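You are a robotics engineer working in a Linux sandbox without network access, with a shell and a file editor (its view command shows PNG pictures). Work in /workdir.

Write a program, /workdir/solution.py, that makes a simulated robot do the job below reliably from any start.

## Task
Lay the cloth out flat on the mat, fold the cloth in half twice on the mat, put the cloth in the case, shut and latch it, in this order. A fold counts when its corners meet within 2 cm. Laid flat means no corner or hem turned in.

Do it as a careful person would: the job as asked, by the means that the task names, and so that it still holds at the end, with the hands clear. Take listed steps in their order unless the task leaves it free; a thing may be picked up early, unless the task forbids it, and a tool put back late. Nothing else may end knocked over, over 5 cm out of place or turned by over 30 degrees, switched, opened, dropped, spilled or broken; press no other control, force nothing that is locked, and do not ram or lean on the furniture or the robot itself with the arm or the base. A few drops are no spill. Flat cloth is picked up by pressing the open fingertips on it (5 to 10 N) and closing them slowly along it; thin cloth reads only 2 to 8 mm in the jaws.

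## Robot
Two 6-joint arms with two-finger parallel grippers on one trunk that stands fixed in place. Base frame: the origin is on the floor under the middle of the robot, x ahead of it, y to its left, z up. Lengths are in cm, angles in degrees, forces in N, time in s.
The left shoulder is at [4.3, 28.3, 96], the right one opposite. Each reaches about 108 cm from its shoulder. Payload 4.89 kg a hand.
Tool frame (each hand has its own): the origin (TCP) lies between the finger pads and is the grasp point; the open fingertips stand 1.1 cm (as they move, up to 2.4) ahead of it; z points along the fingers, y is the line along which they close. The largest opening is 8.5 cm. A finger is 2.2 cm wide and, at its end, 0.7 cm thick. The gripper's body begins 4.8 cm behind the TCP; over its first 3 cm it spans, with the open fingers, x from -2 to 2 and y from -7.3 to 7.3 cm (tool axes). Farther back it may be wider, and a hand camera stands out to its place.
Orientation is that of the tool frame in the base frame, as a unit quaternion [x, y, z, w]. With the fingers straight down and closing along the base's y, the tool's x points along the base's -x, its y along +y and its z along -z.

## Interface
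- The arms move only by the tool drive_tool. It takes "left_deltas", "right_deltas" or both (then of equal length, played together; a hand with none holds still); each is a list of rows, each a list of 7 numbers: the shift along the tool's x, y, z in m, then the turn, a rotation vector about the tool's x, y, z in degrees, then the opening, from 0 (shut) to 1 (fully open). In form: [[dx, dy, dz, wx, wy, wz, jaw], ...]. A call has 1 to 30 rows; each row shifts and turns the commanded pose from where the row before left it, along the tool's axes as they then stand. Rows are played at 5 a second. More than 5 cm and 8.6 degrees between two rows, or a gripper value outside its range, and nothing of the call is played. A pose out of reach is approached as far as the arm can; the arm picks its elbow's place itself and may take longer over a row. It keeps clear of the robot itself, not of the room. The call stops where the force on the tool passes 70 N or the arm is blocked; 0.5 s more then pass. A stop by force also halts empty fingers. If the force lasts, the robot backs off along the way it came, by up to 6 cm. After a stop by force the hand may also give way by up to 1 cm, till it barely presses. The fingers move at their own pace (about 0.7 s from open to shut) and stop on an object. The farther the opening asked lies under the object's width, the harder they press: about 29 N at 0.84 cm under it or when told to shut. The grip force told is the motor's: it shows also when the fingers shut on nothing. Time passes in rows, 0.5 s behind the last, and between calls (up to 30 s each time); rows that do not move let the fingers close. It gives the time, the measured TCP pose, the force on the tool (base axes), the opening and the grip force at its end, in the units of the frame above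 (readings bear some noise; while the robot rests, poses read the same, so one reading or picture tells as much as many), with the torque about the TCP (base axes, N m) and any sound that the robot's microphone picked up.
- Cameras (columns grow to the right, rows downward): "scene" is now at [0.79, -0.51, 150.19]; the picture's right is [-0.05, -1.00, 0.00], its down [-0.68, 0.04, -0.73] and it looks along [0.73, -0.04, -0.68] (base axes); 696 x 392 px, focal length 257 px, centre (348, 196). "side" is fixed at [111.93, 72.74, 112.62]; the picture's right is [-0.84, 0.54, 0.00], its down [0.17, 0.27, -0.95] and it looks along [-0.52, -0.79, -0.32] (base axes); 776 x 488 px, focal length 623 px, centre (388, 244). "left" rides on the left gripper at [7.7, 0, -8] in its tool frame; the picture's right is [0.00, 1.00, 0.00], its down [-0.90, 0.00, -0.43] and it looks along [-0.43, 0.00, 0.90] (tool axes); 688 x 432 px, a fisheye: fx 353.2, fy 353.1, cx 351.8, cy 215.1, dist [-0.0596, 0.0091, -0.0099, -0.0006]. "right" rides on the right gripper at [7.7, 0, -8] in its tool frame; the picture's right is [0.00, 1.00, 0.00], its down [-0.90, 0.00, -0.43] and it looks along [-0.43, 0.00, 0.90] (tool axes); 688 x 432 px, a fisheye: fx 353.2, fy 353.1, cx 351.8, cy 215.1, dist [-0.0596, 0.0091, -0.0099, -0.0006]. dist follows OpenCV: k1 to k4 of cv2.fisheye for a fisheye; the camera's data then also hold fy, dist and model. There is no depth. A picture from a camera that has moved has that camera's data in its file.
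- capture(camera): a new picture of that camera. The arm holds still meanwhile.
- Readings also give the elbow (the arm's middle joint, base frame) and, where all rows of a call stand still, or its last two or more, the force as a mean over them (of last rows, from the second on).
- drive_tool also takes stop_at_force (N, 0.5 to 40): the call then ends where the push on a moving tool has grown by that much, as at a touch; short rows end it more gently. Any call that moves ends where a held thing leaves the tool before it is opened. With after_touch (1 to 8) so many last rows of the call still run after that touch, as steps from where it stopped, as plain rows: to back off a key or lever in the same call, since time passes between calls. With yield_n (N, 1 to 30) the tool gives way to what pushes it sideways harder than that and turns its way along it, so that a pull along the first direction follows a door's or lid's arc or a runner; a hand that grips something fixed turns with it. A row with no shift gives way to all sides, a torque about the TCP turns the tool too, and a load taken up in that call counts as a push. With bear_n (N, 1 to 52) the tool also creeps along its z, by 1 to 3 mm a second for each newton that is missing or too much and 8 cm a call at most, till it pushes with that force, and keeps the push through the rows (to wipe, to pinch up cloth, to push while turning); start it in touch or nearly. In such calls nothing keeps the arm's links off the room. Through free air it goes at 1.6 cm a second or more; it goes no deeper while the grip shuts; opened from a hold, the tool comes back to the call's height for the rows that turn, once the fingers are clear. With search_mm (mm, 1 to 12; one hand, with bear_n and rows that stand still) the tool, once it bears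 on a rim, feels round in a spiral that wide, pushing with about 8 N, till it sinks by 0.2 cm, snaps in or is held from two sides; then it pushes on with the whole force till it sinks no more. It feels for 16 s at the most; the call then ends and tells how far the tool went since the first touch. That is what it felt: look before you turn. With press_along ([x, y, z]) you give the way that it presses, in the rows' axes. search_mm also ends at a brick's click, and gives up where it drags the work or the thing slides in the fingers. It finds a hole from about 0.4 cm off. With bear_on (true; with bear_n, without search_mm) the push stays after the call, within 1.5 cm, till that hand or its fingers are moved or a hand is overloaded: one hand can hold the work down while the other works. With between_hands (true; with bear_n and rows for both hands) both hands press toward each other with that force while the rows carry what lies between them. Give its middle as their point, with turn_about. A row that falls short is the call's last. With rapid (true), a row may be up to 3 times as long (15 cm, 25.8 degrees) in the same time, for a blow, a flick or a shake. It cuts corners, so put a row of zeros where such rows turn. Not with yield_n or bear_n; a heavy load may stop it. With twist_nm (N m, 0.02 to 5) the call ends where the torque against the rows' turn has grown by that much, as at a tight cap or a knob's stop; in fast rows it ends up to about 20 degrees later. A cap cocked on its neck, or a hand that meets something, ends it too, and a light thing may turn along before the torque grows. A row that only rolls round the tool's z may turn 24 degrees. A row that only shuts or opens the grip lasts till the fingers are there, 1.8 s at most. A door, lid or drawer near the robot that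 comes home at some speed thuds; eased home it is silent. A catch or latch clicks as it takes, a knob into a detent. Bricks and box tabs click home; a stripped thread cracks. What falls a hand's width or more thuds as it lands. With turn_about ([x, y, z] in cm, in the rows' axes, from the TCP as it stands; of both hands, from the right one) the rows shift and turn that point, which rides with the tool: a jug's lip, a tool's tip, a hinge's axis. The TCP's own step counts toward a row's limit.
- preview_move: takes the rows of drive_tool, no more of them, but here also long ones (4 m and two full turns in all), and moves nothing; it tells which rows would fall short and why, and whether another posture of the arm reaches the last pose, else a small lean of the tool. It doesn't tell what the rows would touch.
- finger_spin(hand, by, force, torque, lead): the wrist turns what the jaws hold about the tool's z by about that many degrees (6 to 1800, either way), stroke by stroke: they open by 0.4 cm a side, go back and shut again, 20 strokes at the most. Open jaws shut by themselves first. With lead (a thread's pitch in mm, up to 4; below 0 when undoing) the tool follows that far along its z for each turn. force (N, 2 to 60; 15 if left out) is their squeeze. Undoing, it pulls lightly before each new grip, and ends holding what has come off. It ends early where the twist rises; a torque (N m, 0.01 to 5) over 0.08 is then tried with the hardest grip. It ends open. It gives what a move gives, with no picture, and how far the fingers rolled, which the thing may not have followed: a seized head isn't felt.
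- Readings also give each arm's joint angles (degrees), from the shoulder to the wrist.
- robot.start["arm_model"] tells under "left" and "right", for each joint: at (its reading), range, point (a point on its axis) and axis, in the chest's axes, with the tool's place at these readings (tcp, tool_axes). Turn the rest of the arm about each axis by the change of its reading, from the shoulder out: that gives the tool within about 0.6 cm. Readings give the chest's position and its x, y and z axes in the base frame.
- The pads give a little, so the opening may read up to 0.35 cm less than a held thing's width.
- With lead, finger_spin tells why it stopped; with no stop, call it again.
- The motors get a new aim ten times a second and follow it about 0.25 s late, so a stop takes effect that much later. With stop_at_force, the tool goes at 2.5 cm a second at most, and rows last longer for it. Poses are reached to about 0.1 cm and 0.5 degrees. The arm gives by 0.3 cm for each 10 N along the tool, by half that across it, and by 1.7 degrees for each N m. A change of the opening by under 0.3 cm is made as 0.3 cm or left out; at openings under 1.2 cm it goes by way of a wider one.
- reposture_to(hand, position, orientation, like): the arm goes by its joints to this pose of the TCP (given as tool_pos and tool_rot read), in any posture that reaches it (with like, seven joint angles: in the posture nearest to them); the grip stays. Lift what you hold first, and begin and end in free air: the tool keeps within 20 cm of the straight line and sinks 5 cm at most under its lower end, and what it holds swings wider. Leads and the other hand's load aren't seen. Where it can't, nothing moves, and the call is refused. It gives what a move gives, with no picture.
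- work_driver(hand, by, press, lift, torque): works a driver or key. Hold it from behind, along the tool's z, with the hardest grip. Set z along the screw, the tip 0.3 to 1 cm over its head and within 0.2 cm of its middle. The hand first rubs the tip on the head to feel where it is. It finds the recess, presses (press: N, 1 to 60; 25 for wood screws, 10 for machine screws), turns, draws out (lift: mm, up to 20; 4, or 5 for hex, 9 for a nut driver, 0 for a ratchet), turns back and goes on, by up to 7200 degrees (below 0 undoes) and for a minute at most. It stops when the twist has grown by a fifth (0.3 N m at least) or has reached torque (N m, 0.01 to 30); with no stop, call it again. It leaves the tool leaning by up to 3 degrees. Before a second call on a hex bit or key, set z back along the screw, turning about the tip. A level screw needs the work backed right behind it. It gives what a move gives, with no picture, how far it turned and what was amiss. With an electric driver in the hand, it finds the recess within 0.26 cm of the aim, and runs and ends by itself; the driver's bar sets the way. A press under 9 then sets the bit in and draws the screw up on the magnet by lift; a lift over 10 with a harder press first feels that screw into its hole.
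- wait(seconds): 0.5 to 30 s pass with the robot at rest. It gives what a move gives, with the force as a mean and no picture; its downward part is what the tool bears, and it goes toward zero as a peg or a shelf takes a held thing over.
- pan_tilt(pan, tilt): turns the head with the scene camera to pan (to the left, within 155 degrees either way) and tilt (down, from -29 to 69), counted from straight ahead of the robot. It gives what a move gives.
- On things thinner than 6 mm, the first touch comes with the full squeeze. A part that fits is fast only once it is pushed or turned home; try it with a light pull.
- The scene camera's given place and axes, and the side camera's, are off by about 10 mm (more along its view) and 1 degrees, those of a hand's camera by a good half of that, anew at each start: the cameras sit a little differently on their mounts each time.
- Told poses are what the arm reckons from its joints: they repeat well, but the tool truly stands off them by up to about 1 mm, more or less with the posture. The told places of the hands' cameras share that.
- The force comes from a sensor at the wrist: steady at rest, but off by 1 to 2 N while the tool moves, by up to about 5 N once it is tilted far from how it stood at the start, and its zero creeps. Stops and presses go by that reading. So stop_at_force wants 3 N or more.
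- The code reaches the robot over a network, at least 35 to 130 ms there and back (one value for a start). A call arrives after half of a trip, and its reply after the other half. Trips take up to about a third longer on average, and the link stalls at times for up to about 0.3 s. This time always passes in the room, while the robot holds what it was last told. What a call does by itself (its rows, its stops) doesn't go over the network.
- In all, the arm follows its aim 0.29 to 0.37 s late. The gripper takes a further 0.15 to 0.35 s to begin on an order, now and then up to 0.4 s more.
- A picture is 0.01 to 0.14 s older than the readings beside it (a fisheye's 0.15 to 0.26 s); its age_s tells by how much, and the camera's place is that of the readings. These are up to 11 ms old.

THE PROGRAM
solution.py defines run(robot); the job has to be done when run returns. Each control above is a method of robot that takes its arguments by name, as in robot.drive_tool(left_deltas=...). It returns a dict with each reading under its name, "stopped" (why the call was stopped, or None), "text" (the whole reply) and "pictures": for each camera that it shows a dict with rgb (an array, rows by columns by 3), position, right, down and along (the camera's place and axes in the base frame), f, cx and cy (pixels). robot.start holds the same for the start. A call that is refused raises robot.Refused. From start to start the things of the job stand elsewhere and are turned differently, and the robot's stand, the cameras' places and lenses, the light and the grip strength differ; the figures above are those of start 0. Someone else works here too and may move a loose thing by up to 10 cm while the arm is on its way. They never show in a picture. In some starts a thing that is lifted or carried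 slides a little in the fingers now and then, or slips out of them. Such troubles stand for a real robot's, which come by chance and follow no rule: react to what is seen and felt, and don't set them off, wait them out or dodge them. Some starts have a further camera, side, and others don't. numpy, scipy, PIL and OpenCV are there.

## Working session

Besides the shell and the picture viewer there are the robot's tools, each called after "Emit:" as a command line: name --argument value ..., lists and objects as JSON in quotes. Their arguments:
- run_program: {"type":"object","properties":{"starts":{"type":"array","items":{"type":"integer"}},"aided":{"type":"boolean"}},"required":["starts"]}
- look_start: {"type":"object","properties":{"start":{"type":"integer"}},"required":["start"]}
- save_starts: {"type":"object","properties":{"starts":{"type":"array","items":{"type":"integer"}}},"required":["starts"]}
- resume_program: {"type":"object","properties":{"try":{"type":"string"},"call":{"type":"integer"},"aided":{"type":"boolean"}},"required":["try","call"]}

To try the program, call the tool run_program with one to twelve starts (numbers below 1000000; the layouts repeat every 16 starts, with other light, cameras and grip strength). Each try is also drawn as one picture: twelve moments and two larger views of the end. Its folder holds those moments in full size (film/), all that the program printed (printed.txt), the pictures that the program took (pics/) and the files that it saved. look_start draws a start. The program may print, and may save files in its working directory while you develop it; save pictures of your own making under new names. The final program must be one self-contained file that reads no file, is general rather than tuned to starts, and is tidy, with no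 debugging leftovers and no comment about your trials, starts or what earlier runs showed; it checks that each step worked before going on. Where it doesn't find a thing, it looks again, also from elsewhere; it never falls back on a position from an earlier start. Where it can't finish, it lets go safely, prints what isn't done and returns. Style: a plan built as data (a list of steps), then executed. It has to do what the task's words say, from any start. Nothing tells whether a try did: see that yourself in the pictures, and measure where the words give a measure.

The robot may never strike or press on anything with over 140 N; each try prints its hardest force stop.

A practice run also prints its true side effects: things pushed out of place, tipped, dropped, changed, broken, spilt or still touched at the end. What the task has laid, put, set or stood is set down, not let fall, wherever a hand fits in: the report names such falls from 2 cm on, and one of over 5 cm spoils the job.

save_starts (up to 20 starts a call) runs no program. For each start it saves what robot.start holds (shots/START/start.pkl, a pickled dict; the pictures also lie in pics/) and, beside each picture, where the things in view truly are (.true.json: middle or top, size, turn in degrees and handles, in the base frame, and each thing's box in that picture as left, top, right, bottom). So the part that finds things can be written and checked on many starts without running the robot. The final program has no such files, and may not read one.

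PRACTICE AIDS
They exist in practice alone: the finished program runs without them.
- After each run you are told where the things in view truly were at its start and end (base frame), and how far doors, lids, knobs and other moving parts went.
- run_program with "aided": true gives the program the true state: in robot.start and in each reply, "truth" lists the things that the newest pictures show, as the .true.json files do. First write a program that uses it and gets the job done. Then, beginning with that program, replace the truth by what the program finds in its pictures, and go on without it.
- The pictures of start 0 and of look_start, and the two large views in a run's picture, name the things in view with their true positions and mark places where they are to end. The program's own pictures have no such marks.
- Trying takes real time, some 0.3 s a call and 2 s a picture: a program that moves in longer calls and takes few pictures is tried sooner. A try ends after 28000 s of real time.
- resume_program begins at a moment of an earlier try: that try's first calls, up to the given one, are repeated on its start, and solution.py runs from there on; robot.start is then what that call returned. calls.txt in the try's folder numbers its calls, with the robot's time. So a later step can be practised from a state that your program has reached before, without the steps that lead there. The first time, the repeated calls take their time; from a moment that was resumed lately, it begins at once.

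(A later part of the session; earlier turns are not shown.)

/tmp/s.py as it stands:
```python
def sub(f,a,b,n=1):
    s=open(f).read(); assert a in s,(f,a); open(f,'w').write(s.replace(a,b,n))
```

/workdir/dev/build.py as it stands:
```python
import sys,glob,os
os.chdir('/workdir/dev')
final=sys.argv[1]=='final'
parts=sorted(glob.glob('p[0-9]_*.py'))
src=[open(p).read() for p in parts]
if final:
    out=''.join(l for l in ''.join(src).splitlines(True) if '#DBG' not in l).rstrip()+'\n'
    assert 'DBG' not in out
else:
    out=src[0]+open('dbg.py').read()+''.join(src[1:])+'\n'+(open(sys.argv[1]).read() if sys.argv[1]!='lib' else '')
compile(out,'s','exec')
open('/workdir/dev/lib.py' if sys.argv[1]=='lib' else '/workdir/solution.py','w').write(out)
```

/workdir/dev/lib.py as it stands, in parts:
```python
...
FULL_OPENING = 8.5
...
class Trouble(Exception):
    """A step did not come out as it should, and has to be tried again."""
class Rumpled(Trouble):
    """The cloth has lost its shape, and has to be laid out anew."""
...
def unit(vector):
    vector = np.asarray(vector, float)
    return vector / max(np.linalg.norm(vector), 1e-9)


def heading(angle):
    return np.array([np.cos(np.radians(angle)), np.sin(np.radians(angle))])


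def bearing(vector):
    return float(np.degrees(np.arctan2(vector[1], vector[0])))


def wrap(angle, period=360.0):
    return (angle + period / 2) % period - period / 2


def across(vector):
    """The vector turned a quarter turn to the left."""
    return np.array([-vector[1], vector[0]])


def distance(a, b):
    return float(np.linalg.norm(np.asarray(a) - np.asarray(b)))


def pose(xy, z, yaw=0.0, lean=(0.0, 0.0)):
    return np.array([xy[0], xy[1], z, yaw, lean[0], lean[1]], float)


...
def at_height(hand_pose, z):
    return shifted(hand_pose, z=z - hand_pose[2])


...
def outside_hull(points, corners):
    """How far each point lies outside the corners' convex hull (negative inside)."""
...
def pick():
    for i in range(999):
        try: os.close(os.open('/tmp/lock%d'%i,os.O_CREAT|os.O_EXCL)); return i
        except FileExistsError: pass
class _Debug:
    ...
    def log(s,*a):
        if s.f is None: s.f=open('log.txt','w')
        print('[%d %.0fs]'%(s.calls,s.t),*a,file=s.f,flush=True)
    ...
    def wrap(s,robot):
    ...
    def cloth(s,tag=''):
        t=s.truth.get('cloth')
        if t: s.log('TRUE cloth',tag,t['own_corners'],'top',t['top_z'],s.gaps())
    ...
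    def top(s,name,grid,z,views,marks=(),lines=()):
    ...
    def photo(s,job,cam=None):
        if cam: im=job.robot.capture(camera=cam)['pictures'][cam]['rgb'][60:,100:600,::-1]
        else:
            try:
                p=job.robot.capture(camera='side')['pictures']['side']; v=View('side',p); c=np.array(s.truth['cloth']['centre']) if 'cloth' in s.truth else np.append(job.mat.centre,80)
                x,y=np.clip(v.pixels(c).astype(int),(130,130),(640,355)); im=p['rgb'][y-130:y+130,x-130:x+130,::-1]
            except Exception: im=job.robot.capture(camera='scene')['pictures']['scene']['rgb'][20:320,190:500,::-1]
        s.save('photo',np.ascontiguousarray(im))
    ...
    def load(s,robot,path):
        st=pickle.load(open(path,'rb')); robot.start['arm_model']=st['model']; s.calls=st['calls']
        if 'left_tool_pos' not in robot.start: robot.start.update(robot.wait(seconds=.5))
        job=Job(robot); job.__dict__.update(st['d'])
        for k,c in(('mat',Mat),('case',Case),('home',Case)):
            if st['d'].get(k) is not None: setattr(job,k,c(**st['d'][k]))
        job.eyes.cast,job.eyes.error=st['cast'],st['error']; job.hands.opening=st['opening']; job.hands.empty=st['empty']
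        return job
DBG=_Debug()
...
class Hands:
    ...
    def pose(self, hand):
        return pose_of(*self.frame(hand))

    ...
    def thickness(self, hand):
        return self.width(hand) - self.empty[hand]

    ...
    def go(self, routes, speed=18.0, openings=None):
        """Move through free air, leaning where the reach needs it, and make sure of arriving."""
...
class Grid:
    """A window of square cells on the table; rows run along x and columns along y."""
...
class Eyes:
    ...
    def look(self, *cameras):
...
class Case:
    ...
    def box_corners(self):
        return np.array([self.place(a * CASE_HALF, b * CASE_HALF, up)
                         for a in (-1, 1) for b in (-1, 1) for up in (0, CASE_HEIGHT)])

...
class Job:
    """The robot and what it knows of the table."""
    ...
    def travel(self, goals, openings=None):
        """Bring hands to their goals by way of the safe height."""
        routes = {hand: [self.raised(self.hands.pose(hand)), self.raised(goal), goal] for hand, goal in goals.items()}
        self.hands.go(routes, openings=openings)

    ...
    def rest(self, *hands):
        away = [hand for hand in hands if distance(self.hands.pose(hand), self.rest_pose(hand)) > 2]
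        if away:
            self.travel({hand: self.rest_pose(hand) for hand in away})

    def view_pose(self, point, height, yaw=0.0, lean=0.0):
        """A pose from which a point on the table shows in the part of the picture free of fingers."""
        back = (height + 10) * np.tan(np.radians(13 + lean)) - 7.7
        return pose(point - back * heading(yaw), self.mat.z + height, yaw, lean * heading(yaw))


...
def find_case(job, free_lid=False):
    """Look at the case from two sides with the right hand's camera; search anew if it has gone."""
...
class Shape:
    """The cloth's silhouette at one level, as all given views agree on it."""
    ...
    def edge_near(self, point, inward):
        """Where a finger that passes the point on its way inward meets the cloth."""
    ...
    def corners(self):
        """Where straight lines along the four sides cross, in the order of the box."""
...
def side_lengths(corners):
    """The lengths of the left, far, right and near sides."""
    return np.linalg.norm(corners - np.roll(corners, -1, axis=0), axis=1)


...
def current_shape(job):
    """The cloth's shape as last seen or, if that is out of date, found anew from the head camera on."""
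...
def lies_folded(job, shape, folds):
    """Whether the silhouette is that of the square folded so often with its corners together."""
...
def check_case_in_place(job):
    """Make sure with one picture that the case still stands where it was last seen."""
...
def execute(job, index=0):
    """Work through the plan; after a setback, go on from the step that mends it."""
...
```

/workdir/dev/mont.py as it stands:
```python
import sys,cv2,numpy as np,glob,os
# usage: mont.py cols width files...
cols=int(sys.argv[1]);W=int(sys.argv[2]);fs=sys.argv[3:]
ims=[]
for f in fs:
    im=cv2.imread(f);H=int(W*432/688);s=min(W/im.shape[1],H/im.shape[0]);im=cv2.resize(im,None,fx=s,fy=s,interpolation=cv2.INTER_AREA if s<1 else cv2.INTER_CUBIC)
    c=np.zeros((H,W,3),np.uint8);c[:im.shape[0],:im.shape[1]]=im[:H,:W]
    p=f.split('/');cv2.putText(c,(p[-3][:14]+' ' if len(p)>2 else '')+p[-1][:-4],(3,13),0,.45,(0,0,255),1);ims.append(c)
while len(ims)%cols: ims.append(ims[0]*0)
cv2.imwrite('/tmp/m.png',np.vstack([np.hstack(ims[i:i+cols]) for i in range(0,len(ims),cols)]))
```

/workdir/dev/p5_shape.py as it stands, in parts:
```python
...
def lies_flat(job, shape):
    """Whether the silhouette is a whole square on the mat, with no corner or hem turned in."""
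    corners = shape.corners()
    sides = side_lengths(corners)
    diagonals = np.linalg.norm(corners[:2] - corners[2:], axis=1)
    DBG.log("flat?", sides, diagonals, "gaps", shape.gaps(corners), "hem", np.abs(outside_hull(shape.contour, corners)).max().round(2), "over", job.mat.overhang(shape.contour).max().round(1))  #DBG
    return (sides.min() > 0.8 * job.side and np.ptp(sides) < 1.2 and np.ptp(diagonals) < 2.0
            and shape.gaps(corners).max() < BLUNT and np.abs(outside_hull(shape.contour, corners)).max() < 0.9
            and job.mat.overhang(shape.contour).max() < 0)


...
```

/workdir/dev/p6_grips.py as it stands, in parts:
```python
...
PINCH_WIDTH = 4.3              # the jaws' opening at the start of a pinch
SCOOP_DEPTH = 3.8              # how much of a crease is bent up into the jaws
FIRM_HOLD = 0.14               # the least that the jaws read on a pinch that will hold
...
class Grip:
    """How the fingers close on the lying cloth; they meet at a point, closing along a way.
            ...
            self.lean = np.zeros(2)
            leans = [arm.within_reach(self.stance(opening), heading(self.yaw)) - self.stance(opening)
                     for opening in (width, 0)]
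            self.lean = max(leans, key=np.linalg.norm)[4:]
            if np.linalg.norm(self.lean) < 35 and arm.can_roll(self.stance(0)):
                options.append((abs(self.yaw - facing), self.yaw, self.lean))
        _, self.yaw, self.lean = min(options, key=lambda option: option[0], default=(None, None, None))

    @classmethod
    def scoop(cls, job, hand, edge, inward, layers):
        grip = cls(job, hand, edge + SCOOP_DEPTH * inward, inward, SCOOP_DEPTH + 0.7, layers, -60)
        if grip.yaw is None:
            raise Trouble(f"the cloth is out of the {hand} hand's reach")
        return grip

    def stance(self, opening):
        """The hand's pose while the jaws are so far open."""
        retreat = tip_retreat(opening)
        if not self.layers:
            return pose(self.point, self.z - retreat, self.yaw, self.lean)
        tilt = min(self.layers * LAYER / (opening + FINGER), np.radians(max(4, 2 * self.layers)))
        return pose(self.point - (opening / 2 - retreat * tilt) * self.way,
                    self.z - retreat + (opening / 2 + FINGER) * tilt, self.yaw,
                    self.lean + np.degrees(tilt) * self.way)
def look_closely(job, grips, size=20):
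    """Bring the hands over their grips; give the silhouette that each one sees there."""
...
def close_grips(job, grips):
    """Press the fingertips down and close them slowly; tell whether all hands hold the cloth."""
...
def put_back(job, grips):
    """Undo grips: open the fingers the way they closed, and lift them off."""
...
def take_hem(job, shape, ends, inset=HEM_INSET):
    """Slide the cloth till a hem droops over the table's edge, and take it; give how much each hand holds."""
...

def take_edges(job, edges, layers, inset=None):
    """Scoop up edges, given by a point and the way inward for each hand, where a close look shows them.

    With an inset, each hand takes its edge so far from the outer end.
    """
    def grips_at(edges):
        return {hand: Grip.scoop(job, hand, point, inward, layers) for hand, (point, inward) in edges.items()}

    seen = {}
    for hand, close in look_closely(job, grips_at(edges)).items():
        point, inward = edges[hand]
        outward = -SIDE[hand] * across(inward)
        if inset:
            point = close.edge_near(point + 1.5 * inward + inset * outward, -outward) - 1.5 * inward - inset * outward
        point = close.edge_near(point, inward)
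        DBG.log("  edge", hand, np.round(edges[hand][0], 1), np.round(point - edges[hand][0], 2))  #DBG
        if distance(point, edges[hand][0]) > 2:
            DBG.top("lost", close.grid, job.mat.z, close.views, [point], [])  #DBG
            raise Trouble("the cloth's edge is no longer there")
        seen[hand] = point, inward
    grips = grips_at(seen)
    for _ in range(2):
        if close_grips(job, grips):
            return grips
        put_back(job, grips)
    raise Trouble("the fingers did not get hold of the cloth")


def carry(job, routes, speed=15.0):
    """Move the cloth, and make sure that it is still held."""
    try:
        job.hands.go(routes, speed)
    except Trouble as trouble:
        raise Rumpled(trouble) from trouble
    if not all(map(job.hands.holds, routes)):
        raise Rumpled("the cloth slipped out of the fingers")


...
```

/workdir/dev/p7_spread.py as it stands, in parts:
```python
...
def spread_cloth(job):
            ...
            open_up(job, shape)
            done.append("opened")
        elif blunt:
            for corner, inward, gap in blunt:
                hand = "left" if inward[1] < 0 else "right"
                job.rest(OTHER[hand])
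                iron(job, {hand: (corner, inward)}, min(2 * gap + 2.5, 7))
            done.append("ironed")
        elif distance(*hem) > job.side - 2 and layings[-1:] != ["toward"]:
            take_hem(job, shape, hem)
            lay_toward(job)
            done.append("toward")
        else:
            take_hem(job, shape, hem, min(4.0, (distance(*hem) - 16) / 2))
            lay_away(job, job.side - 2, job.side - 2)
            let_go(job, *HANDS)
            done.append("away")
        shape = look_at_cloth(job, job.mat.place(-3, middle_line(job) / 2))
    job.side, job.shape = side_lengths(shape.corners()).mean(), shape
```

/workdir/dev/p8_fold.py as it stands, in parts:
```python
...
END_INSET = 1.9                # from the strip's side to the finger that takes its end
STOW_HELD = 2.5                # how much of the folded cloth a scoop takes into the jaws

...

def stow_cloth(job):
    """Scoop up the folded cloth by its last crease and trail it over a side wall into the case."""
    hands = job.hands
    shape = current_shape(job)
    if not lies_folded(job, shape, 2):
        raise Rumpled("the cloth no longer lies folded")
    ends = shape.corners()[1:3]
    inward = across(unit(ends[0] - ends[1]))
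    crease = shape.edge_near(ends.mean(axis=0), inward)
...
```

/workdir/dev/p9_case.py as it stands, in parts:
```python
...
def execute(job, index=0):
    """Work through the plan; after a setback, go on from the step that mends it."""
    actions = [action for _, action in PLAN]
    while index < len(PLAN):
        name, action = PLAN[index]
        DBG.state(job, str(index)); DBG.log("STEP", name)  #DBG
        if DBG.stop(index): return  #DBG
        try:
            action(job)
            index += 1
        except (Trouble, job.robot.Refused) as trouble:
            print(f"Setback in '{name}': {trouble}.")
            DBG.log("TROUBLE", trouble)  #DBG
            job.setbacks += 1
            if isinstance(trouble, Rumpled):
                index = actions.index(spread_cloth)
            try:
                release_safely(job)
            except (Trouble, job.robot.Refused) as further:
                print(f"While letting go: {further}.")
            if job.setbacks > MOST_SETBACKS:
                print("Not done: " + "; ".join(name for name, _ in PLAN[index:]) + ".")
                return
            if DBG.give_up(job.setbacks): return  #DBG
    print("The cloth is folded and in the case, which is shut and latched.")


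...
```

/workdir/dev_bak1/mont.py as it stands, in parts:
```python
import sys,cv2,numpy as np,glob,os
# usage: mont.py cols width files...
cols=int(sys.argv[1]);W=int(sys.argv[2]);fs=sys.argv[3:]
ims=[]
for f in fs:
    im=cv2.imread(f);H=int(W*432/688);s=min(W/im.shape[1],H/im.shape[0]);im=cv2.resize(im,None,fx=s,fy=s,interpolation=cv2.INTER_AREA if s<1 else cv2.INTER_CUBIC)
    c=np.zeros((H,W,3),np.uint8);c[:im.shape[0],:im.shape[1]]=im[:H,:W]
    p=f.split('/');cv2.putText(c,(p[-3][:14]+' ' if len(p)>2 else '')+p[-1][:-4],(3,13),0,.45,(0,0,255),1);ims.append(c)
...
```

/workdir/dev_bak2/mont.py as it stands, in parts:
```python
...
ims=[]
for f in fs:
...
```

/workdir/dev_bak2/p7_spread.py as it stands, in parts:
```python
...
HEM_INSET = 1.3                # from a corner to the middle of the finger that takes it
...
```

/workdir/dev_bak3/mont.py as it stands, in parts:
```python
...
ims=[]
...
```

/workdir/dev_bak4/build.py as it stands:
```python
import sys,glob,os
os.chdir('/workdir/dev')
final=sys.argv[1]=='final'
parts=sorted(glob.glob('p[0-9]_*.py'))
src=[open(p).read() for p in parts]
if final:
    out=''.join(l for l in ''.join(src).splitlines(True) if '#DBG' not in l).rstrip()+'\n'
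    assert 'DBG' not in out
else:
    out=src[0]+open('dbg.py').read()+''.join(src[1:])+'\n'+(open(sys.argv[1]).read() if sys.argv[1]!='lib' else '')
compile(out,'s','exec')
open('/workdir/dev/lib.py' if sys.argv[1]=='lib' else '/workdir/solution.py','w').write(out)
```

```bash
cd /workdir/dev; python3 - <<'E'
import re
s=open('p8_fold.py').read()
i=s.index('def stow_cloth')
s=s[:i]+'''def scoop_stack(job, shape):
    """Scoop up the folded cloth by the side where its four hems lie, and let it hang; give the grip."""
    far, near = shape.corners()[2:]
    inward = across(unit(far - near))
    edge = shape.edge_near(near + STOW_SHARE * (far - near), inward)
    grip = take_edges(job, {"right": (edge, inward)}, 4)["right"]
    DBG.cloth("scooped"); DBG.photo(job, "right")  #DBG
    drop = job.side / 2 - SCOOP_DEPTH
    carry(job, {"right": [pose(grip.point + ahead * inward, job.mat.z + height, grip.yaw)
                          for ahead, height in ((1, 4), (4, drop - 1), (5, drop + 3))]}, 8)
    DBG.cloth("hanging"); DBG.photo(job)  #DBG
    return grip


def stow_cloth(job):
    """Trail the folded cloth over a side wall into the case, and wipe the held edge flat."""
    hands = job.hands
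    shape = current_shape(job)
    if not lies_folded(job, shape, 2):
        raise Rumpled("the cloth no longer lies folded")
    job.rest("left")
    find_case(job)
    grip = scoop_stack(job, shape)
    case = job.case
    yaw = wrap(case.yaw - 180)
    tail = heading(bearing(grip.way) + yaw - grip.yaw)
    drop = job.side / 2 - SCOOP_DEPTH
    end = case.centre + (SCOOP_DEPTH - job.side / 4 + 1.0) * tail + (0.5 - STOW_SHARE) * job.side / 2 * across(tail)

    def inside(back, height, lean=0.0):
        return pose(end + back * tail, case.z + 0.4 + height, yaw, lean * tail)

    entry = inside(drop + 4, drop + 3, 5)
    carry(job, {"right": [at_height(hands.pose("right"), job.safe_z - 6), at_height(entry, job.safe_z - 6)]}, 15)
    check_case_in_place(job)
    carry(job, {"right": [entry, inside(6, 8.5, 15)]}, 7)
    DBG.photo(job); DBG.cloth("over the wall")  #DBG
    carry(job, {"right": [inside(2, 5, 18), inside(0, 1.2, 15)]}, 7)
    DBG.photo(job); DBG.cloth("set down")  #DBG
    hands.go({"right": inside(-1.0, 1.4, 12)}, 3, {"right": 2.0})
    hands.go({"right": [inside(-4.2, 1.8, 3), inside(-4.2, 9)]}, 6)
    DBG.photo(job)  #DBG
    job.travel({"right": job.view_pose(case.centre, 30, yaw)}, {"right": FULL_OPENING})
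    shape = Shape(job, job.eyes.look("right"), Grid(case.centre, 30, 0.15), case.z + 1.0)
    DBG.cloth("stowed"); DBG.top("stowed", shape.grid, case.z + 1, shape.views, [], [case.box_corners()[[0, 2, 6, 4]]]); DBG.log("in case", shape.area, side_lengths(shape.corners()), outside_hull(shape.contour, case.box_corners()[:, :2]).max())  #DBG
    if shape.area < 0.15 * job.side ** 2 or outside_hull(shape.contour, case.box_corners()[:, :2]).max() > 0.5:
        raise Rumpled("the cloth does not lie in the case")
'''
s=s.replace('STOW_HELD = 2.5                # how much of the folded cloth a scoop takes into the jaws','STOW_SHARE = 0.42              # where along its hems the folded cloth is taken, from its corners on')
open('p8_fold.py','w').write(s)
s=open('p6_grips.py').read()
s=s.replace('SCOOP_DEPTH = 3.8              # how much of a crease is bent up into the jaws','SCOOP_DEPTH = 4.3              # how much of an edge is bent up into the jaws')
open('p6_grips.py','w').write(s)
E
cat > e53.py <<'E'
def run(robot):
    DBG.most=1
    job=DBG.load(DBG.wrap(robot), '/workdir/runs/083_start53/state_6_222.pkl')
    execute(job,6)
E
python3 build.py e53.py
```

```text
(no output)
```

Emit:
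resume_program --try "083_start53" --call 222 --aided true

```text
start 53: the program ran to its end; ended at 487 s after 39 calls; force stops 0; side effects: none; picture: runs/088_start53/film.png
truly, at the start (base frame, cm): cloth middle [83.2, 34.0, 75.6], its own corners [[90.8, 39.0, 74.1], [88.7, 31.2, 74.1], [74.1, 25.0, 74.1], [86.0, 38.8, 79.0]], 30% lying open; mat top [86.0, 0.0, 74.2], turned -90.0 degrees; case top [76.9, -27.3, 74.5], turned 7.0 degrees; case lid middle [75.2, -14.4, 88.9], turned to 112.0 degrees (shut 0.0, open 112.0); case middle [77.0, -27.8, 77.0], turned 7.0 degrees; case latch middle [78.4, -38.6, 78.4], turned to 75.0 degrees (shut 0.0, open 75.0)
truly, at the end (base frame, cm): cloth middle [89.5, -44.3, 76.8], its own corners [[95.3, -39.0, 74.1], [91.1, -40.8, 77.3], [75.8, -39.1, 74.5], [90.6, -37.8, 75.8]], 31% lying open; mat top [86.0, 0.0, 74.2], turned -90.0 degrees; case top [81.2, -44.9, 74.4], turned -180.0 degrees; case lid middle [81.2, -58.1, 88.7], turned to 112.0 degrees (shut 0.0, open 112.0)
truly, parts that move: case lid turns from 0 (shut) to 112 (open) degrees: 112 at the start, 112 to 112 on the way, 112 at the end; case latch turns from 0 (shut) to 75 (open) degrees: 75 at the start, 75 to 75 on the way, 75 at the end
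Setback in 'put the cloth in the case': the cloth does not lie in the case.
```

```bash
cd /workdir; grep -v "  view\|saved\|landed" runs/088_start53/log.txt | cut -c1-230 | tail -32; python3 dev/mont.py 4 1400 runs/088_start53/d*photo* runs/088_start53/d*stowed*
```

```text
[223 426s]   drive  l [ 49.9  46.9 109.3   0.3  -0.3   0.2] w8.52 F[ 0.   0.1 -0.2] | r [ 50.  -47.  109.1  -0.2   0.    0.2] w8.52 F[ 0.1  1.  -0.1]  
[227 432s]   drive  l [ 77.5  13.8 110.3  -0.2   0.    0.1] w8.52 F[-0.1  0.5  0.3] | r [ 77.6 -12.  110.2   0.2  -0.2  -0.1] w8.52 F[ 1.1  0.2 -0.6]  
[230 432s] TRUE cloth look [[73.0, -7.2, 74.3], [74.6, -8.0, 74.3], [73.3, -7.5, 74.5], [73.7, -7.1, 74.4]] top 76.1 d01,12,23,30,02,13=[1.8 1.4 0.6 0.7 0.5 1.3] open 0.26
[230 432s] area 200
[230 432s] folded? 2 [ 0.03  0.41  0.92 -0.21] gaps [0.39 0.25 0.37 0.57] out 0.25
[231 437s]   drive  l [ 50.   47.  109.   -0.2   0.1  -0. ] w8.52 F[ 0.4 -0.6 -0.2] | r [ 77.6 -12.  110.2   0.3  -0.2  -0.1] w8.52 F[ 1.   0.4 -0.2]  
[232 440s]   drive  l [ 50.   47.  109.   -0.2   0.    0. ] w8.52 F[ 0.6 -0.6 -0.1] | r [ 73.3 -32.5 118.1 -25.    3.7  -1.4] w8.52 F[0.2 0.2 0.5]  
[235 444s]   drive  l [ 50.   47.  109.   -0.2   0.    0. ] w8.52 F[ 0.8 -0.5 -0.2] | r [ 73.  -55.3 118.2  19.9   3.8   1. ] w8.52 F[0.3 1.4 0.6]  
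[237 444s] case Case(centre=array([ 81.45, -45.22]), yaw=np.float64(89.92839806302801), z=np.float64(74.05008499821506), lid=112.0) 0.88 TRUE {'name': 'case', 'top': [81.2, -44.9, 74.4], 'size': [18.0, 18.0], 'yaw': -180.0} 112.0
[238 450s]   drive  l [ 50.   47.  109.   -0.2   0.    0. ] w8.52 F[-0.2 -0.4 -0.3] | r [79.1 -6.  84.  -0.5  0.1  3.1] w7.04 F[0.2 0.3 0.6]  
[240 450s]   edge right [79.1 -7.8] [-0.   -0.11]
[241 453s]   drive  l [ 50.   47.  109.   -0.2   0.    0. ] w8.52 F[-0.1 -0.4  0. ] | r [79.1 -6.1 74.5 -0.5 -0.2  3.4] w5.04 F[-0.1  0.4  0.5]  
[242 455s]   drive {'bear_n': 20, 'bear_on': True} l [ 50.   47.  109.1  -0.2   0.    0. ] w8.52 F[ 0.  -0.3 -0.2] | r [79.2 -6.1 73.9 -0.6  0.   2.7] w5.24 F[-5.1 -2.2 15.4]  
[243 458s]   drive {'bear_n': 20, 'bear_on': True} l [ 50.   47.  109.1  -0.2   0.    0. ] w8.52 F[ 0.4 -0.2  0.1] | r [79.3 -4.1 74.3 -0.7  0.2  7.9] w1.20 F[ -1.6 -14.3  17.8]  
[244 459s]   drive  l [ 50.   47.  109.   -0.2   0.    0. ] w8.52 F[-0.1  0.3 -0.3] | r [79.1 -3.6 74.9 -0.2 -0.2  8.7] w1.16 F[0. 1. 0.]  
[244 459s] GRIP [('right', 4, 5.0, array([79.1, -3.6]), 1.16, True)]
[244 459s] TRUE cloth scooped [[73.4, -5.1, 76.1], [75.4, -5.5, 75.0], [74.0, -5.8, 76.6], [74.0, -4.6, 76.3]] top 77.5 d01,12,23,30,02,13=[2.3 2.1 1.2 0.8 1.  2.1] open 0.23
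[246 462s]   drive  l [ 50.   47.  109.   -0.2   0.    0. ] w8.52 F[-0.3 -0.2 -0.3] | r [79.1  1.4 86.6 -0.5  0.   0. ] w1.16 F[ 0.6 -0.1  0.3]  
[246 462s] TRUE cloth hanging [[73.0, -5.6, 74.3], [74.9, -6.2, 74.5], [74.0, -0.5, 88.9], [73.6, -5.4, 74.9]] top 88.9 d01,12,23,30,02,13=[ 2.  15.5 14.8  0.9 15.5  1.6] open 0.17
[248 467s]   drive  l [ 50.   47.  109.   -0.2   0.    0. ] w8.52 F[-0.2  0.8 -0.1] | r [ 93.3 -44.2  97.2 -90.1   5.1  -0.2] w0.20 F[-0.7  0.6 -0.3]  
[250 467s] in place? 0.98 166
[251 472s]   drive  l [ 50.   47.  109.   -0.2   0.    0. ] w8.52 F[ 0.   0.5 -0.4] | r [ 85.9 -44.2  82.9 -90.2  15.1  -0. ] w0.20 F[-0.9 -0.1  0.8]  
[252 472s] TRUE cloth over the wall [[95.6, -37.7, 74.1], [91.1, -41.9, 75.3], [87.8, -40.1, 86.3], [90.6, -37.4, 76.3]] top 86.3 d01,12,23,30,02,13=[ 6.3 11.6 10.7  5.5 14.7  4.6] open 0.24
[253 475s]   drive  l [ 50.   47.  109.   -0.2   0.    0. ] w8.52 F[ 0.3  0.7 -0.2] | r [ 79.9 -44.1  75.7 -90.2  15.1  -0. ] w0.20 F[-0.2  0.2  1.8]  
[254 475s] TRUE cloth set down [[95.4, -38.8, 74.1], [91.0, -40.9, 77.2], [81.5, -40.0, 79.4], [90.6, -37.9, 76.0]] top 80.7 d01,12,23,30,02,13=[ 5.8  9.8  9.9  5.2 14.9  3.3] open 0.27
[255 477s]   drive  l [ 50.   47.  109.   -0.2   0.    0. ] w8.52 F[ 0.1  0.5 -0.1] | r [ 78.8 -44.1  75.8 -90.1  11.8   0.1] w2.00 F[-0.3  0.1  1.1]  
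[256 480s]   drive  l [ 50.   47.  109.   -0.2   0.    0. ] w8.52 F[ 0.4  0.3 -0.2] | r [ 75.7 -44.1  83.4 -90.2   0.2   0.2] w2.00 F[-0.4  0.2  0.8]  
[258 482s]   drive  l [ 50.   47.  109.   -0.2   0.    0. ] w8.52 F[ 0.3  0.4 -0.3] | r [ 81.5 -43.6 104.2 -90.2  -0.2   0. ] w8.52 F[ 0.5  0.  -0.4]  
[260 482s] TRUE cloth stowed [[95.3, -39.0, 74.1], [91.1, -40.8, 77.3], [75.8, -39.1, 74.5], [90.6, -37.8, 75.8]] top 80.7 d01,12,23,30,02,13=[ 5.6 15.6 14.9  5.1 19.5  3.4] open 0.31
[260 482s] in case 214.9425 [21.7  14.96 15.19 10.36] 5.549613497433299
[260 482s] TROUBLE the cloth does not lie in the case
[261 487s]   drive  l [ 50.   47.  109.   -0.2   0.    0. ] w8.52 F[0.3 0.3 0. ] | r [ 50.  -47.2 109.2   0.1   0.2  -0.1] w8.52 F[0.4 0.7 0.1]  
```

View /tmp/m.png

```text
read_image /tmp/m.png failed: ret.returncode=1, ret.stderr=b'convert: the picture is 5600x1758 pixels; each side may be at most 4096\n'
```

```bash
cd /workdir; ls runs/088_start53/ runs/087_start53 | head -60; grep "GRIP\|TRUE cloth \(scooped\|hanging\|look\)" runs/087_start53/log.txt | cut -c1-200; python3 dev/mont.py 4 480 $(ls runs/087_start53/d*photo* | sed -n '1p;2p;5p;6p;9p;10p') $(ls runs/088_start53/d*photo* | head -2)
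```

```text
runs/087_start53:
calls.txt
d001_look.jpg
d002_photo.jpg
d003_photo.jpg
d004_photo.jpg
d005_photo.jpg
d006_look.jpg
d007_photo.jpg
d008_photo.jpg
d009_photo.jpg
d010_photo.jpg
d011_look.jpg
d012_photo.jpg
d013_photo.jpg
d014_photo.jpg
d015_photo.jpg
film
film.png
log.txt
pics
printed.txt
solution.py

runs/088_start53/:
calls.txt
d001_look.jpg
d002_photo.jpg
d003_photo.jpg
d004_photo.jpg
d005_photo.jpg
d006_photo.jpg
d007_stowed.jpg
film
film.png
log.txt
pics
printed.txt
solution.py
state_6_222.pkl
[229 430s] TRUE cloth look [[73.0, -7.2, 74.3], [74.6, -8.0, 74.3], [73.3, -7.5, 74.5], [73.7, -7.1, 74.4]] top 76.1 d01,12,23,30,02,13=[1.8 1.4 0.6 0.7 0.5 1.3] open 0.26
[236 444s] GRIP [('right', 4, 5.2, array([79.1, -3.4]), 0.36, True)]
[236 444s] TRUE cloth scooped [[74.0, -5.0, 76.5], [76.1, -5.0, 75.9], [74.6, -5.5, 76.3], [74.3, -4.3, 76.3]] top 78.4 d01,12,23,30,02,13=[2.2 1.6 1.2 0.8 0.8 2. ] open 0.21
[238 447s] TRUE cloth hanging [[74.0, 0.1, 87.7], [76.4, 1.1, 87.3], [74.4, -0.2, 87.7], [73.8, 1.2, 87.8]] top 90.0 d01,12,23,30,02,13=[2.6 2.4 1.5 1.1 0.5 2.6] open 0.10
[250 462s] TRUE cloth look [[73.3, -6.5, 74.4], [74.9, -6.6, 74.3], [74.1, -7.4, 74.3], [73.6, -6.0, 74.8]] top 77.5 d01,12,23,30,02,13=[1.6 1.1 1.6 0.7 1.2 1.5] open 0.25
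[257 476s] GRIP [('right', 4, 4.5, array([78.7, -3.1]), 0.44, True)]
[257 476s] TRUE cloth scooped [[73.9, -4.1, 77.4], [75.4, -4.3, 75.1], [74.9, -4.0, 75.7], [74.2, -2.6, 77.5]] top 77.8 d01,12,23,30,02,13=[2.8 0.8 2.4 1.5 2.  3.2] open 0.20
[259 479s] TRUE cloth hanging [[74.4, 1.4, 90.0], [76.2, 0.6, 87.7], [75.4, 1.5, 88.1], [74.8, 2.7, 89.7]] top 90.4 d01,12,23,30,02,13=[3.  1.3 2.1 1.4 2.1 3.2] open 0.11
[271 493s] TRUE cloth look [[73.1, -5.6, 74.3], [74.8, -5.7, 74.3], [74.5, -6.7, 74.3], [73.7, -5.3, 74.6]] top 77.0 d01,12,23,30,02,13=[1.7 1.  1.6 0.7 1.8 1.2] open 0.26
[278 507s] GRIP [('right', 4, 6.2, array([78.6, -0.8]), 0.48, True)]
[278 507s] TRUE cloth scooped [[74.1, -2.1, 76.1], [74.8, -0.5, 75.4], [75.3, -1.2, 75.5], [74.5, -1.5, 76.5]] top 78.6 d01,12,23,30,02,13=[1.9 0.9 1.3 0.8 1.6 1.5] open 0.20
[280 510s] TRUE cloth hanging [[74.3, 3.3, 86.6], [75.4, 4.5, 86.0], [75.8, 3.8, 86.2], [75.1, 3.7, 87.1]] top 89.4 d01,12,23,30,02,13=[1.7 0.8 1.1 1.  1.6 1.4] open 0.13
```

View /tmp/m.png

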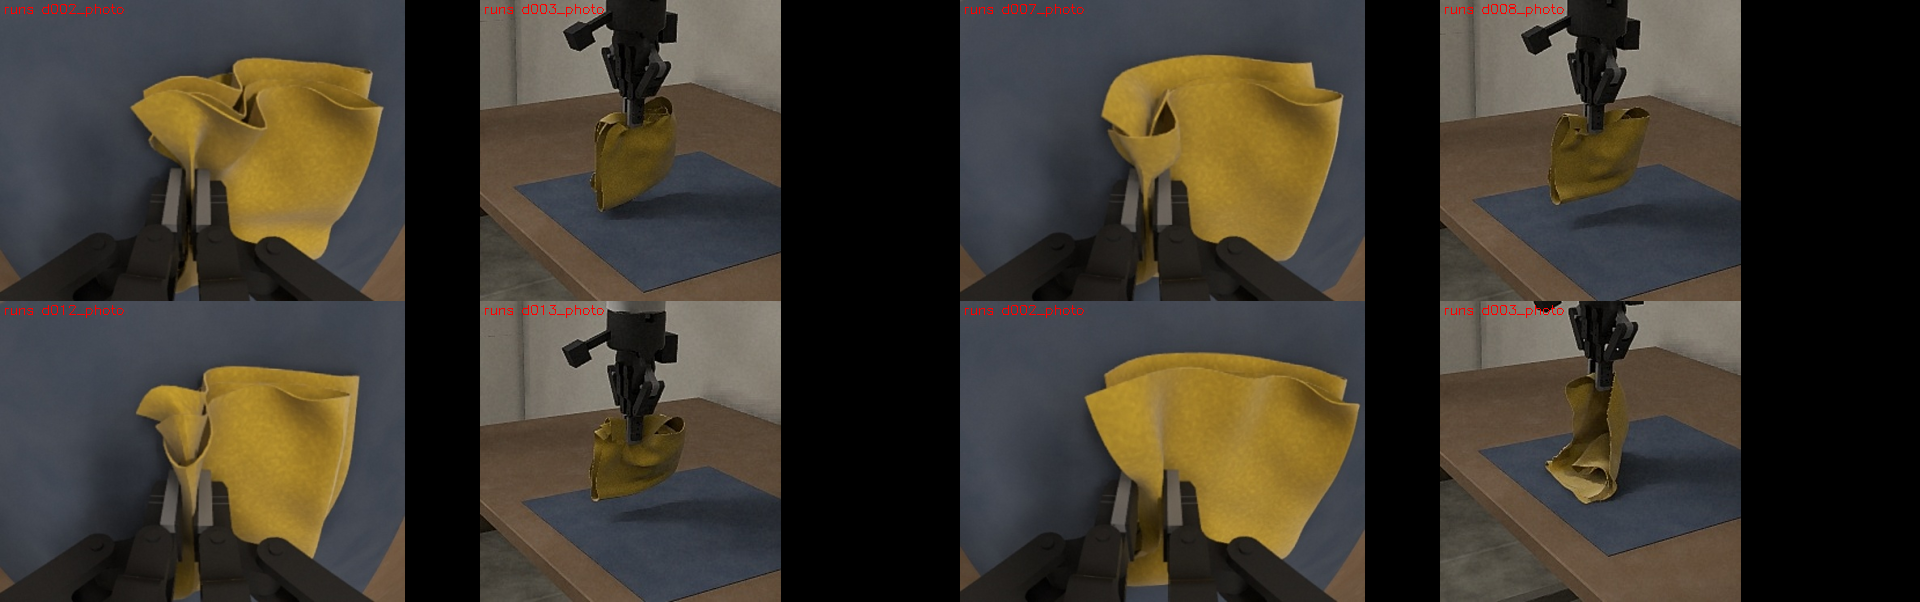

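```bash
cd /workdir/dev; cat /tmp/s.py; python3 - <<'E'
exec(open('/tmp/s.py').read())
s=open('p6_grips.py').read()
i=s.index('def take_edges'); j=s.index('def carry')
s=s[:i]+s[j:]
s=s.replace('''    @classmethod
    def scoop(cls, job, hand, edge, inward, layers):
        grip = cls(job, hand, edge + SCOOP_DEPTH * inward, inward, SCOOP_DEPTH + 0.7, layers, -60)
        if grip.yaw is None:
            raise Trouble(f"the cloth is out of the {hand} hand's reach")
        return grip

''','')
s=s.replace('SCOOP_DEPTH = 4.3              # how much of an edge is bent up into the jaws\n','')
open('p6_grips.py','w').write(s)
s=open('p8_fold.py').read()
i=s.index('def scoop_stack'); j=s.index('def stow_cloth')
s=s[:i]+'''def scoop_stack(job, shape):
    """Scoop up the folded cloth by the side where its four hems lie, and let it hang; give the grip."""
    far, near = shape.corners()[2:]
    edge, inward = near + STOW_SHARE * (far - near), across(unit(far - near))

    def scoop(depth):
        return Grip(job, "right", edge + depth * inward, inward, depth + SCOOP_GAP, layers=4, facing=0)

    for depth in SCOOP_DEPTHS:
        edge = look_closely(job, {"right": scoop(depth)})["right"].edge_near(edge, inward)
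        DBG.cloth("before scoop")  #DBG
        grip = scoop(depth)
        close_grips(job, {"right": grip})
        DBG.cloth("scooped"); DBG.photo(job, "right")  #DBG
        if 0.25 < job.hands.thickness("right") < 0.65:
            break
        put_back(job, {"right": grip})
    else:
        raise Trouble("the fingers did not get hold of all layers")
    drop = job.side / 2 - depth
    carry(job, {"right": [pose(grip.point + ahead * inward, job.mat.z + height, grip.yaw)
                          for ahead, height in ((1, 4), (4, drop - 1), (5, drop + 3))]}, 8)
    DBG.cloth("hanging"); DBG.photo(job)  #DBG
    return grip


'''+s[j:]
s=s.replace('''    drop = job.side / 2 - SCOOP_DEPTH
    end = case.centre + (SCOOP_DEPTH - job''','''    depth = grip.width - SCOOP_GAP
    drop = job.side / 2 - depth
    end = case.centre + (depth - job''')
s=s.replace('STOW_SHARE = ','SCOOP_DEPTHS = (4.3, 4.8, 4.0, 5.3)      # how much of its hems is bent up into the jaws, try by try\nSCOOP_GAP = 0.7                # how far off the hems the outer fingertip lands\nSTOW_SHARE = ')
open('p8_fold.py','w').write(s)
E
python3 build.py e53.py
```

```text
def sub(f,a,b,n=1):
    s=open(f).read(); assert a in s,(f,a); open(f,'w').write(s.replace(a,b,n))
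```

Emit:
resume_program --try "083_start53" --call 222 --aided true

```text
start 53: the program ran to its end; ended at 608 s after 108 calls; force stops 0; side effects: none; picture: runs/089_start53/film.png
truly, at the start (base frame, cm): cloth middle [83.2, 34.0, 75.6], its own corners [[90.8, 39.0, 74.1], [88.7, 31.2, 74.1], [74.1, 25.0, 74.1], [86.0, 38.8, 79.0]], 30% lying open; mat top [86.0, 0.0, 74.2], turned -90.0 degrees; case top [76.9, -27.3, 74.5], turned 7.0 degrees; case lid middle [75.2, -14.4, 88.9], turned to 112.0 degrees (shut 0.0, open 112.0); case middle [77.0, -27.8, 77.0], turned 7.0 degrees; case latch middle [78.4, -38.6, 78.4], turned to 75.0 degrees (shut 0.0, open 75.0)
truly, at the end (base frame, cm): cloth middle [75.6, -28.3, 75.1], its own corners [[82.1, -34.3, 75.5], [81.8, -32.2, 74.5], [83.2, -32.6, 74.5], [81.9, -33.8, 75.6]], 26% lying open; mat top [86.0, 0.0, 74.2], turned -90.0 degrees; case top [77.2, -27.7, 74.5], turned 8.0 degrees; case latch middle [78.7, -37.4, 79.4], turned to -0.0 degrees (shut 0.0, open 75.0)
truly, parts that move: case lid turns from 0 (shut) to 112 (open) degrees: 112 at the start, -0 to 112 on the way, -0 at the end; case latch turns from 0 (shut) to 75 (open) degrees: 75 at the start, -0 to 75 on the way, -0 at the end
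The cloth is folded and in the case, which is shut and latched.
```

```bash
cd /workdir; grep -v "  view\|saved\|landed\|drive" runs/089_start53/log.txt | cut -c1-230 | head -32; python3 dev/mont.py 4 480 runs/089_start53/d*photo* runs/089_start53/d*stowed*
```

```text
[222 0s] STEP put the cloth in the case
[230 432s] TRUE cloth look [[73.0, -7.2, 74.3], [74.6, -8.0, 74.3], [73.3, -7.5, 74.5], [73.7, -7.1, 74.4]] top 76.1 d01,12,23,30,02,13=[1.8 1.4 0.6 0.7 0.5 1.3] open 0.26
[230 432s] area 200
[230 432s] folded? 2 [ 0.04  0.45  0.93 -0.25] gaps [0.25 0.29 0.27 0.47] out 0.22
[237 444s] case Case(centre=array([ 81.43, -45.21]), yaw=np.float64(89.95860139166045), z=np.float64(74.05008499821506), lid=112.0) 0.89 TRUE {'name': 'case', 'top': [81.2, -44.9, 74.4], 'size': [18.0, 18.0], 'yaw': -180.0} 112.0
[240 450s] TRUE cloth before scoop [[73.0, -7.2, 74.3], [74.6, -8.0, 74.3], [73.3, -7.5, 74.5], [73.7, -7.1, 74.4]] top 76.1 d01,12,23,30,02,13=[1.8 1.4 0.6 0.7 0.5 1.3] open 0.26
[244 460s] GRIP [('right', 4, 5.0, array([79.2, -3.7]), 1.16, True)]
[244 460s] TRUE cloth scooped [[73.6, -5.1, 76.1], [75.3, -5.3, 74.8], [73.9, -5.8, 76.0], [73.8, -4.2, 76.4]] top 77.5 d01,12,23,30,02,13=[2.1 1.9 1.7 1.  0.8 2.5] open 0.23
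[251 465s] TRUE cloth before scoop [[72.9, -5.5, 74.4], [74.5, -5.8, 74.3], [73.6, -6.7, 74.3], [73.1, -4.9, 74.5]] top 77.2 d01,12,23,30,02,13=[1.6 1.3 1.9 0.6 1.4 1.7] open 0.26
[255 476s] GRIP [('right', 4, 5.5, array([79.2, -1.7]), 0.44, True)]
[255 476s] TRUE cloth scooped [[72.8, -1.6, 77.6], [76.3, -4.6, 74.7], [73.6, -2.5, 76.4], [73.4, -1.5, 77.6]] top 78.4 d01,12,23,30,02,13=[5.4 3.8 1.6 0.6 1.7 5.1] open 0.22
[257 478s] TRUE cloth hanging [[72.9, 4.1, 88.9], [76.8, 0.2, 86.4], [73.6, 2.8, 87.7], [73.5, 4.1, 88.9]] top 90.2 d01,12,23,30,02,13=[6.1 4.3 1.8 0.6 1.9 5.7] open 0.11
[261 484s] in place? 1.0 161
[263 489s] TRUE cloth over the wall [[86.2, -37.6, 85.5], [84.5, -40.9, 81.1], [85.5, -38.6, 83.9], [86.2, -38.1, 85.4]] top 86.4 d01,12,23,30,02,13=[5.8 3.8 1.7 0.5 2.  5.4] open 0.17
[265 491s] TRUE cloth set down [[80.1, -37.7, 78.2], [78.4, -40.9, 74.5], [79.4, -38.8, 76.6], [80.2, -38.2, 78.1]] top 79.0 d01,12,23,30,02,13=[5.2 3.1 1.8 0.5 2.1 4.8] open 0.22
[271 498s] TRUE cloth stowed [[77.3, -37.8, 75.5], [77.4, -39.8, 74.5], [76.0, -39.2, 74.5], [77.5, -38.2, 75.7]] top 77.0 d01,12,23,30,02,13=[2.2 1.5 2.2 0.5 2.2 2. ] open 0.26
[271 498s] in case 183.48749999999998 [13.49 13.67 13.36 13.06] -0.44967716626499055
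[271 498s] STEP put the case back
[277 506s] case Case(centre=array([ 81.42, -45.35]), yaw=np.float64(89.8042918434562), z=np.float64(74.05008499821506), lid=np.float64(111.02898845994942)) 0.89 TRUE {'name': 'case', 'top': [81.2, -44.9, 74.4], 'size': [18.0, 18.0
[277 506s] carry options [np.float64(1.0), np.float64(0.9), np.float64(1.5), np.float64(7.8)]
[280 512s] in place? 0.97 326
[293 540s] case Case(centre=array([ 77.25, -27.44]), yaw=np.float64(279.0532497113198), z=np.float64(74.05008499821506), lid=np.float64(111.02898845994942)) 0.78 TRUE {'name': 'case', 'top': [77.2, -27.7, 74.5], 'size': [18.0, 18.
[293 540s] STEP shut the lid
[299 548s] case Case(centre=array([ 77.26, -27.58]), yaw=np.float64(278.9431627850561), z=np.float64(74.05008499821506), lid=np.float64(111.80119686165517)) 0.92 TRUE {'name': 'case', 'top': [77.2, -27.7, 74.5], 'size': [18.0, 18.
[302 552s] in place? 0.89 262
[305 563s] lid sounds True
[311 571s] case Case(centre=array([ 77.49, -27.87]), yaw=np.float64(278.52383585623545), z=np.float64(74.05008499821506), lid=np.float64(-3.4395951535394267)) 0.91 TRUE {'name': 'case', 'top': [77.2, -27.7, 74.5], 'size': [18.0, 1
[311 571s] STEP latch the lid
[314 575s] latch reach 12.57 75.0
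[317 582s] in place? 0.78 209
[319 590s] click True
[326 599s] case Case(centre=array([ 77.43, -27.87]), yaw=np.float64(278.68076524362345), z=np.float64(74.05008499821506), lid=0.0) 0.9 TRUE {'name': 'case', 'top': [77.2, -27.7, 74.5], 'size': [18.0, 18.0], 'yaw': 8.0, 'centre': [
```

View /tmp/m.png

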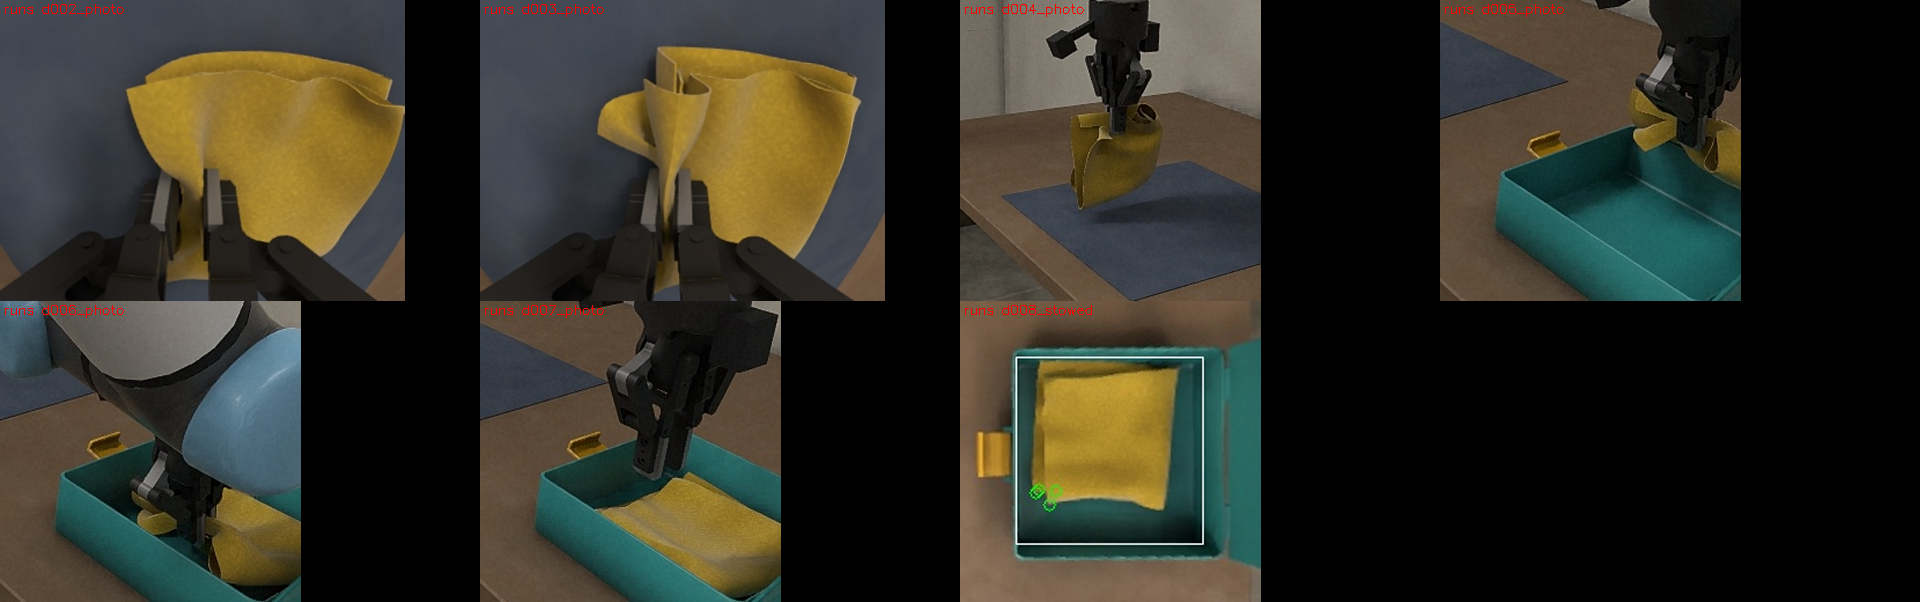

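```bash
cd /workdir/dev; python3 - <<'E'
exec(open('/tmp/s.py').read())
sub('p7_spread.py','''        elif distance(*hem) > job.side - 2 and layings[-1:] != ["toward"]:''','''        elif distance(*hem) > job.side - 2 and layings[-2:] != ["toward", "toward"]:''')
sub('p7_spread.py','''take_hem(job, shape, hem, min(4.0, (distance(*hem) - 16) / 2))''','''take_hem(job, shape, hem, HEM_INSET if distance(*hem) > job.side - 2 else min(4.0, (distance(*hem) - 16) / 2))''')
sub('p5_shape.py','np.ptp(sides) < 1.2','np.ptp(sides) < 1.5')
sub('p8_fold.py','(4.3, 4.8, 4.0, 5.3)      #','(5.0, 5.6, 4.6, 5.3)      #')
sub('p8_fold.py','job.side / 4 + 1.0) * tail','job.side / 4 + 0.6) * tail')
sub('p9_case.py','''    print("The cloth is folded and in''','''    DBG.cloth("end")  #DBG
    print("The cloth is folded and in''')
E
cat > e54.py <<'E'
def run(robot):
    global SCOOP_DEPTHS
    DBG.limit=900; DBG.stop_at=7
    v=pick()
    if v%2: SCOOP_DEPTHS=(5.6,5.0,4.6,5.3)
    DBG.log("VARIANT",SCOOP_DEPTHS[0])
    try: execute(Job(DBG.wrap(robot)))
    except TimeUp: print('time up')
E
rm -f /tmp/lock*; python3 build.py e54.py
```

```text
(no output)
```

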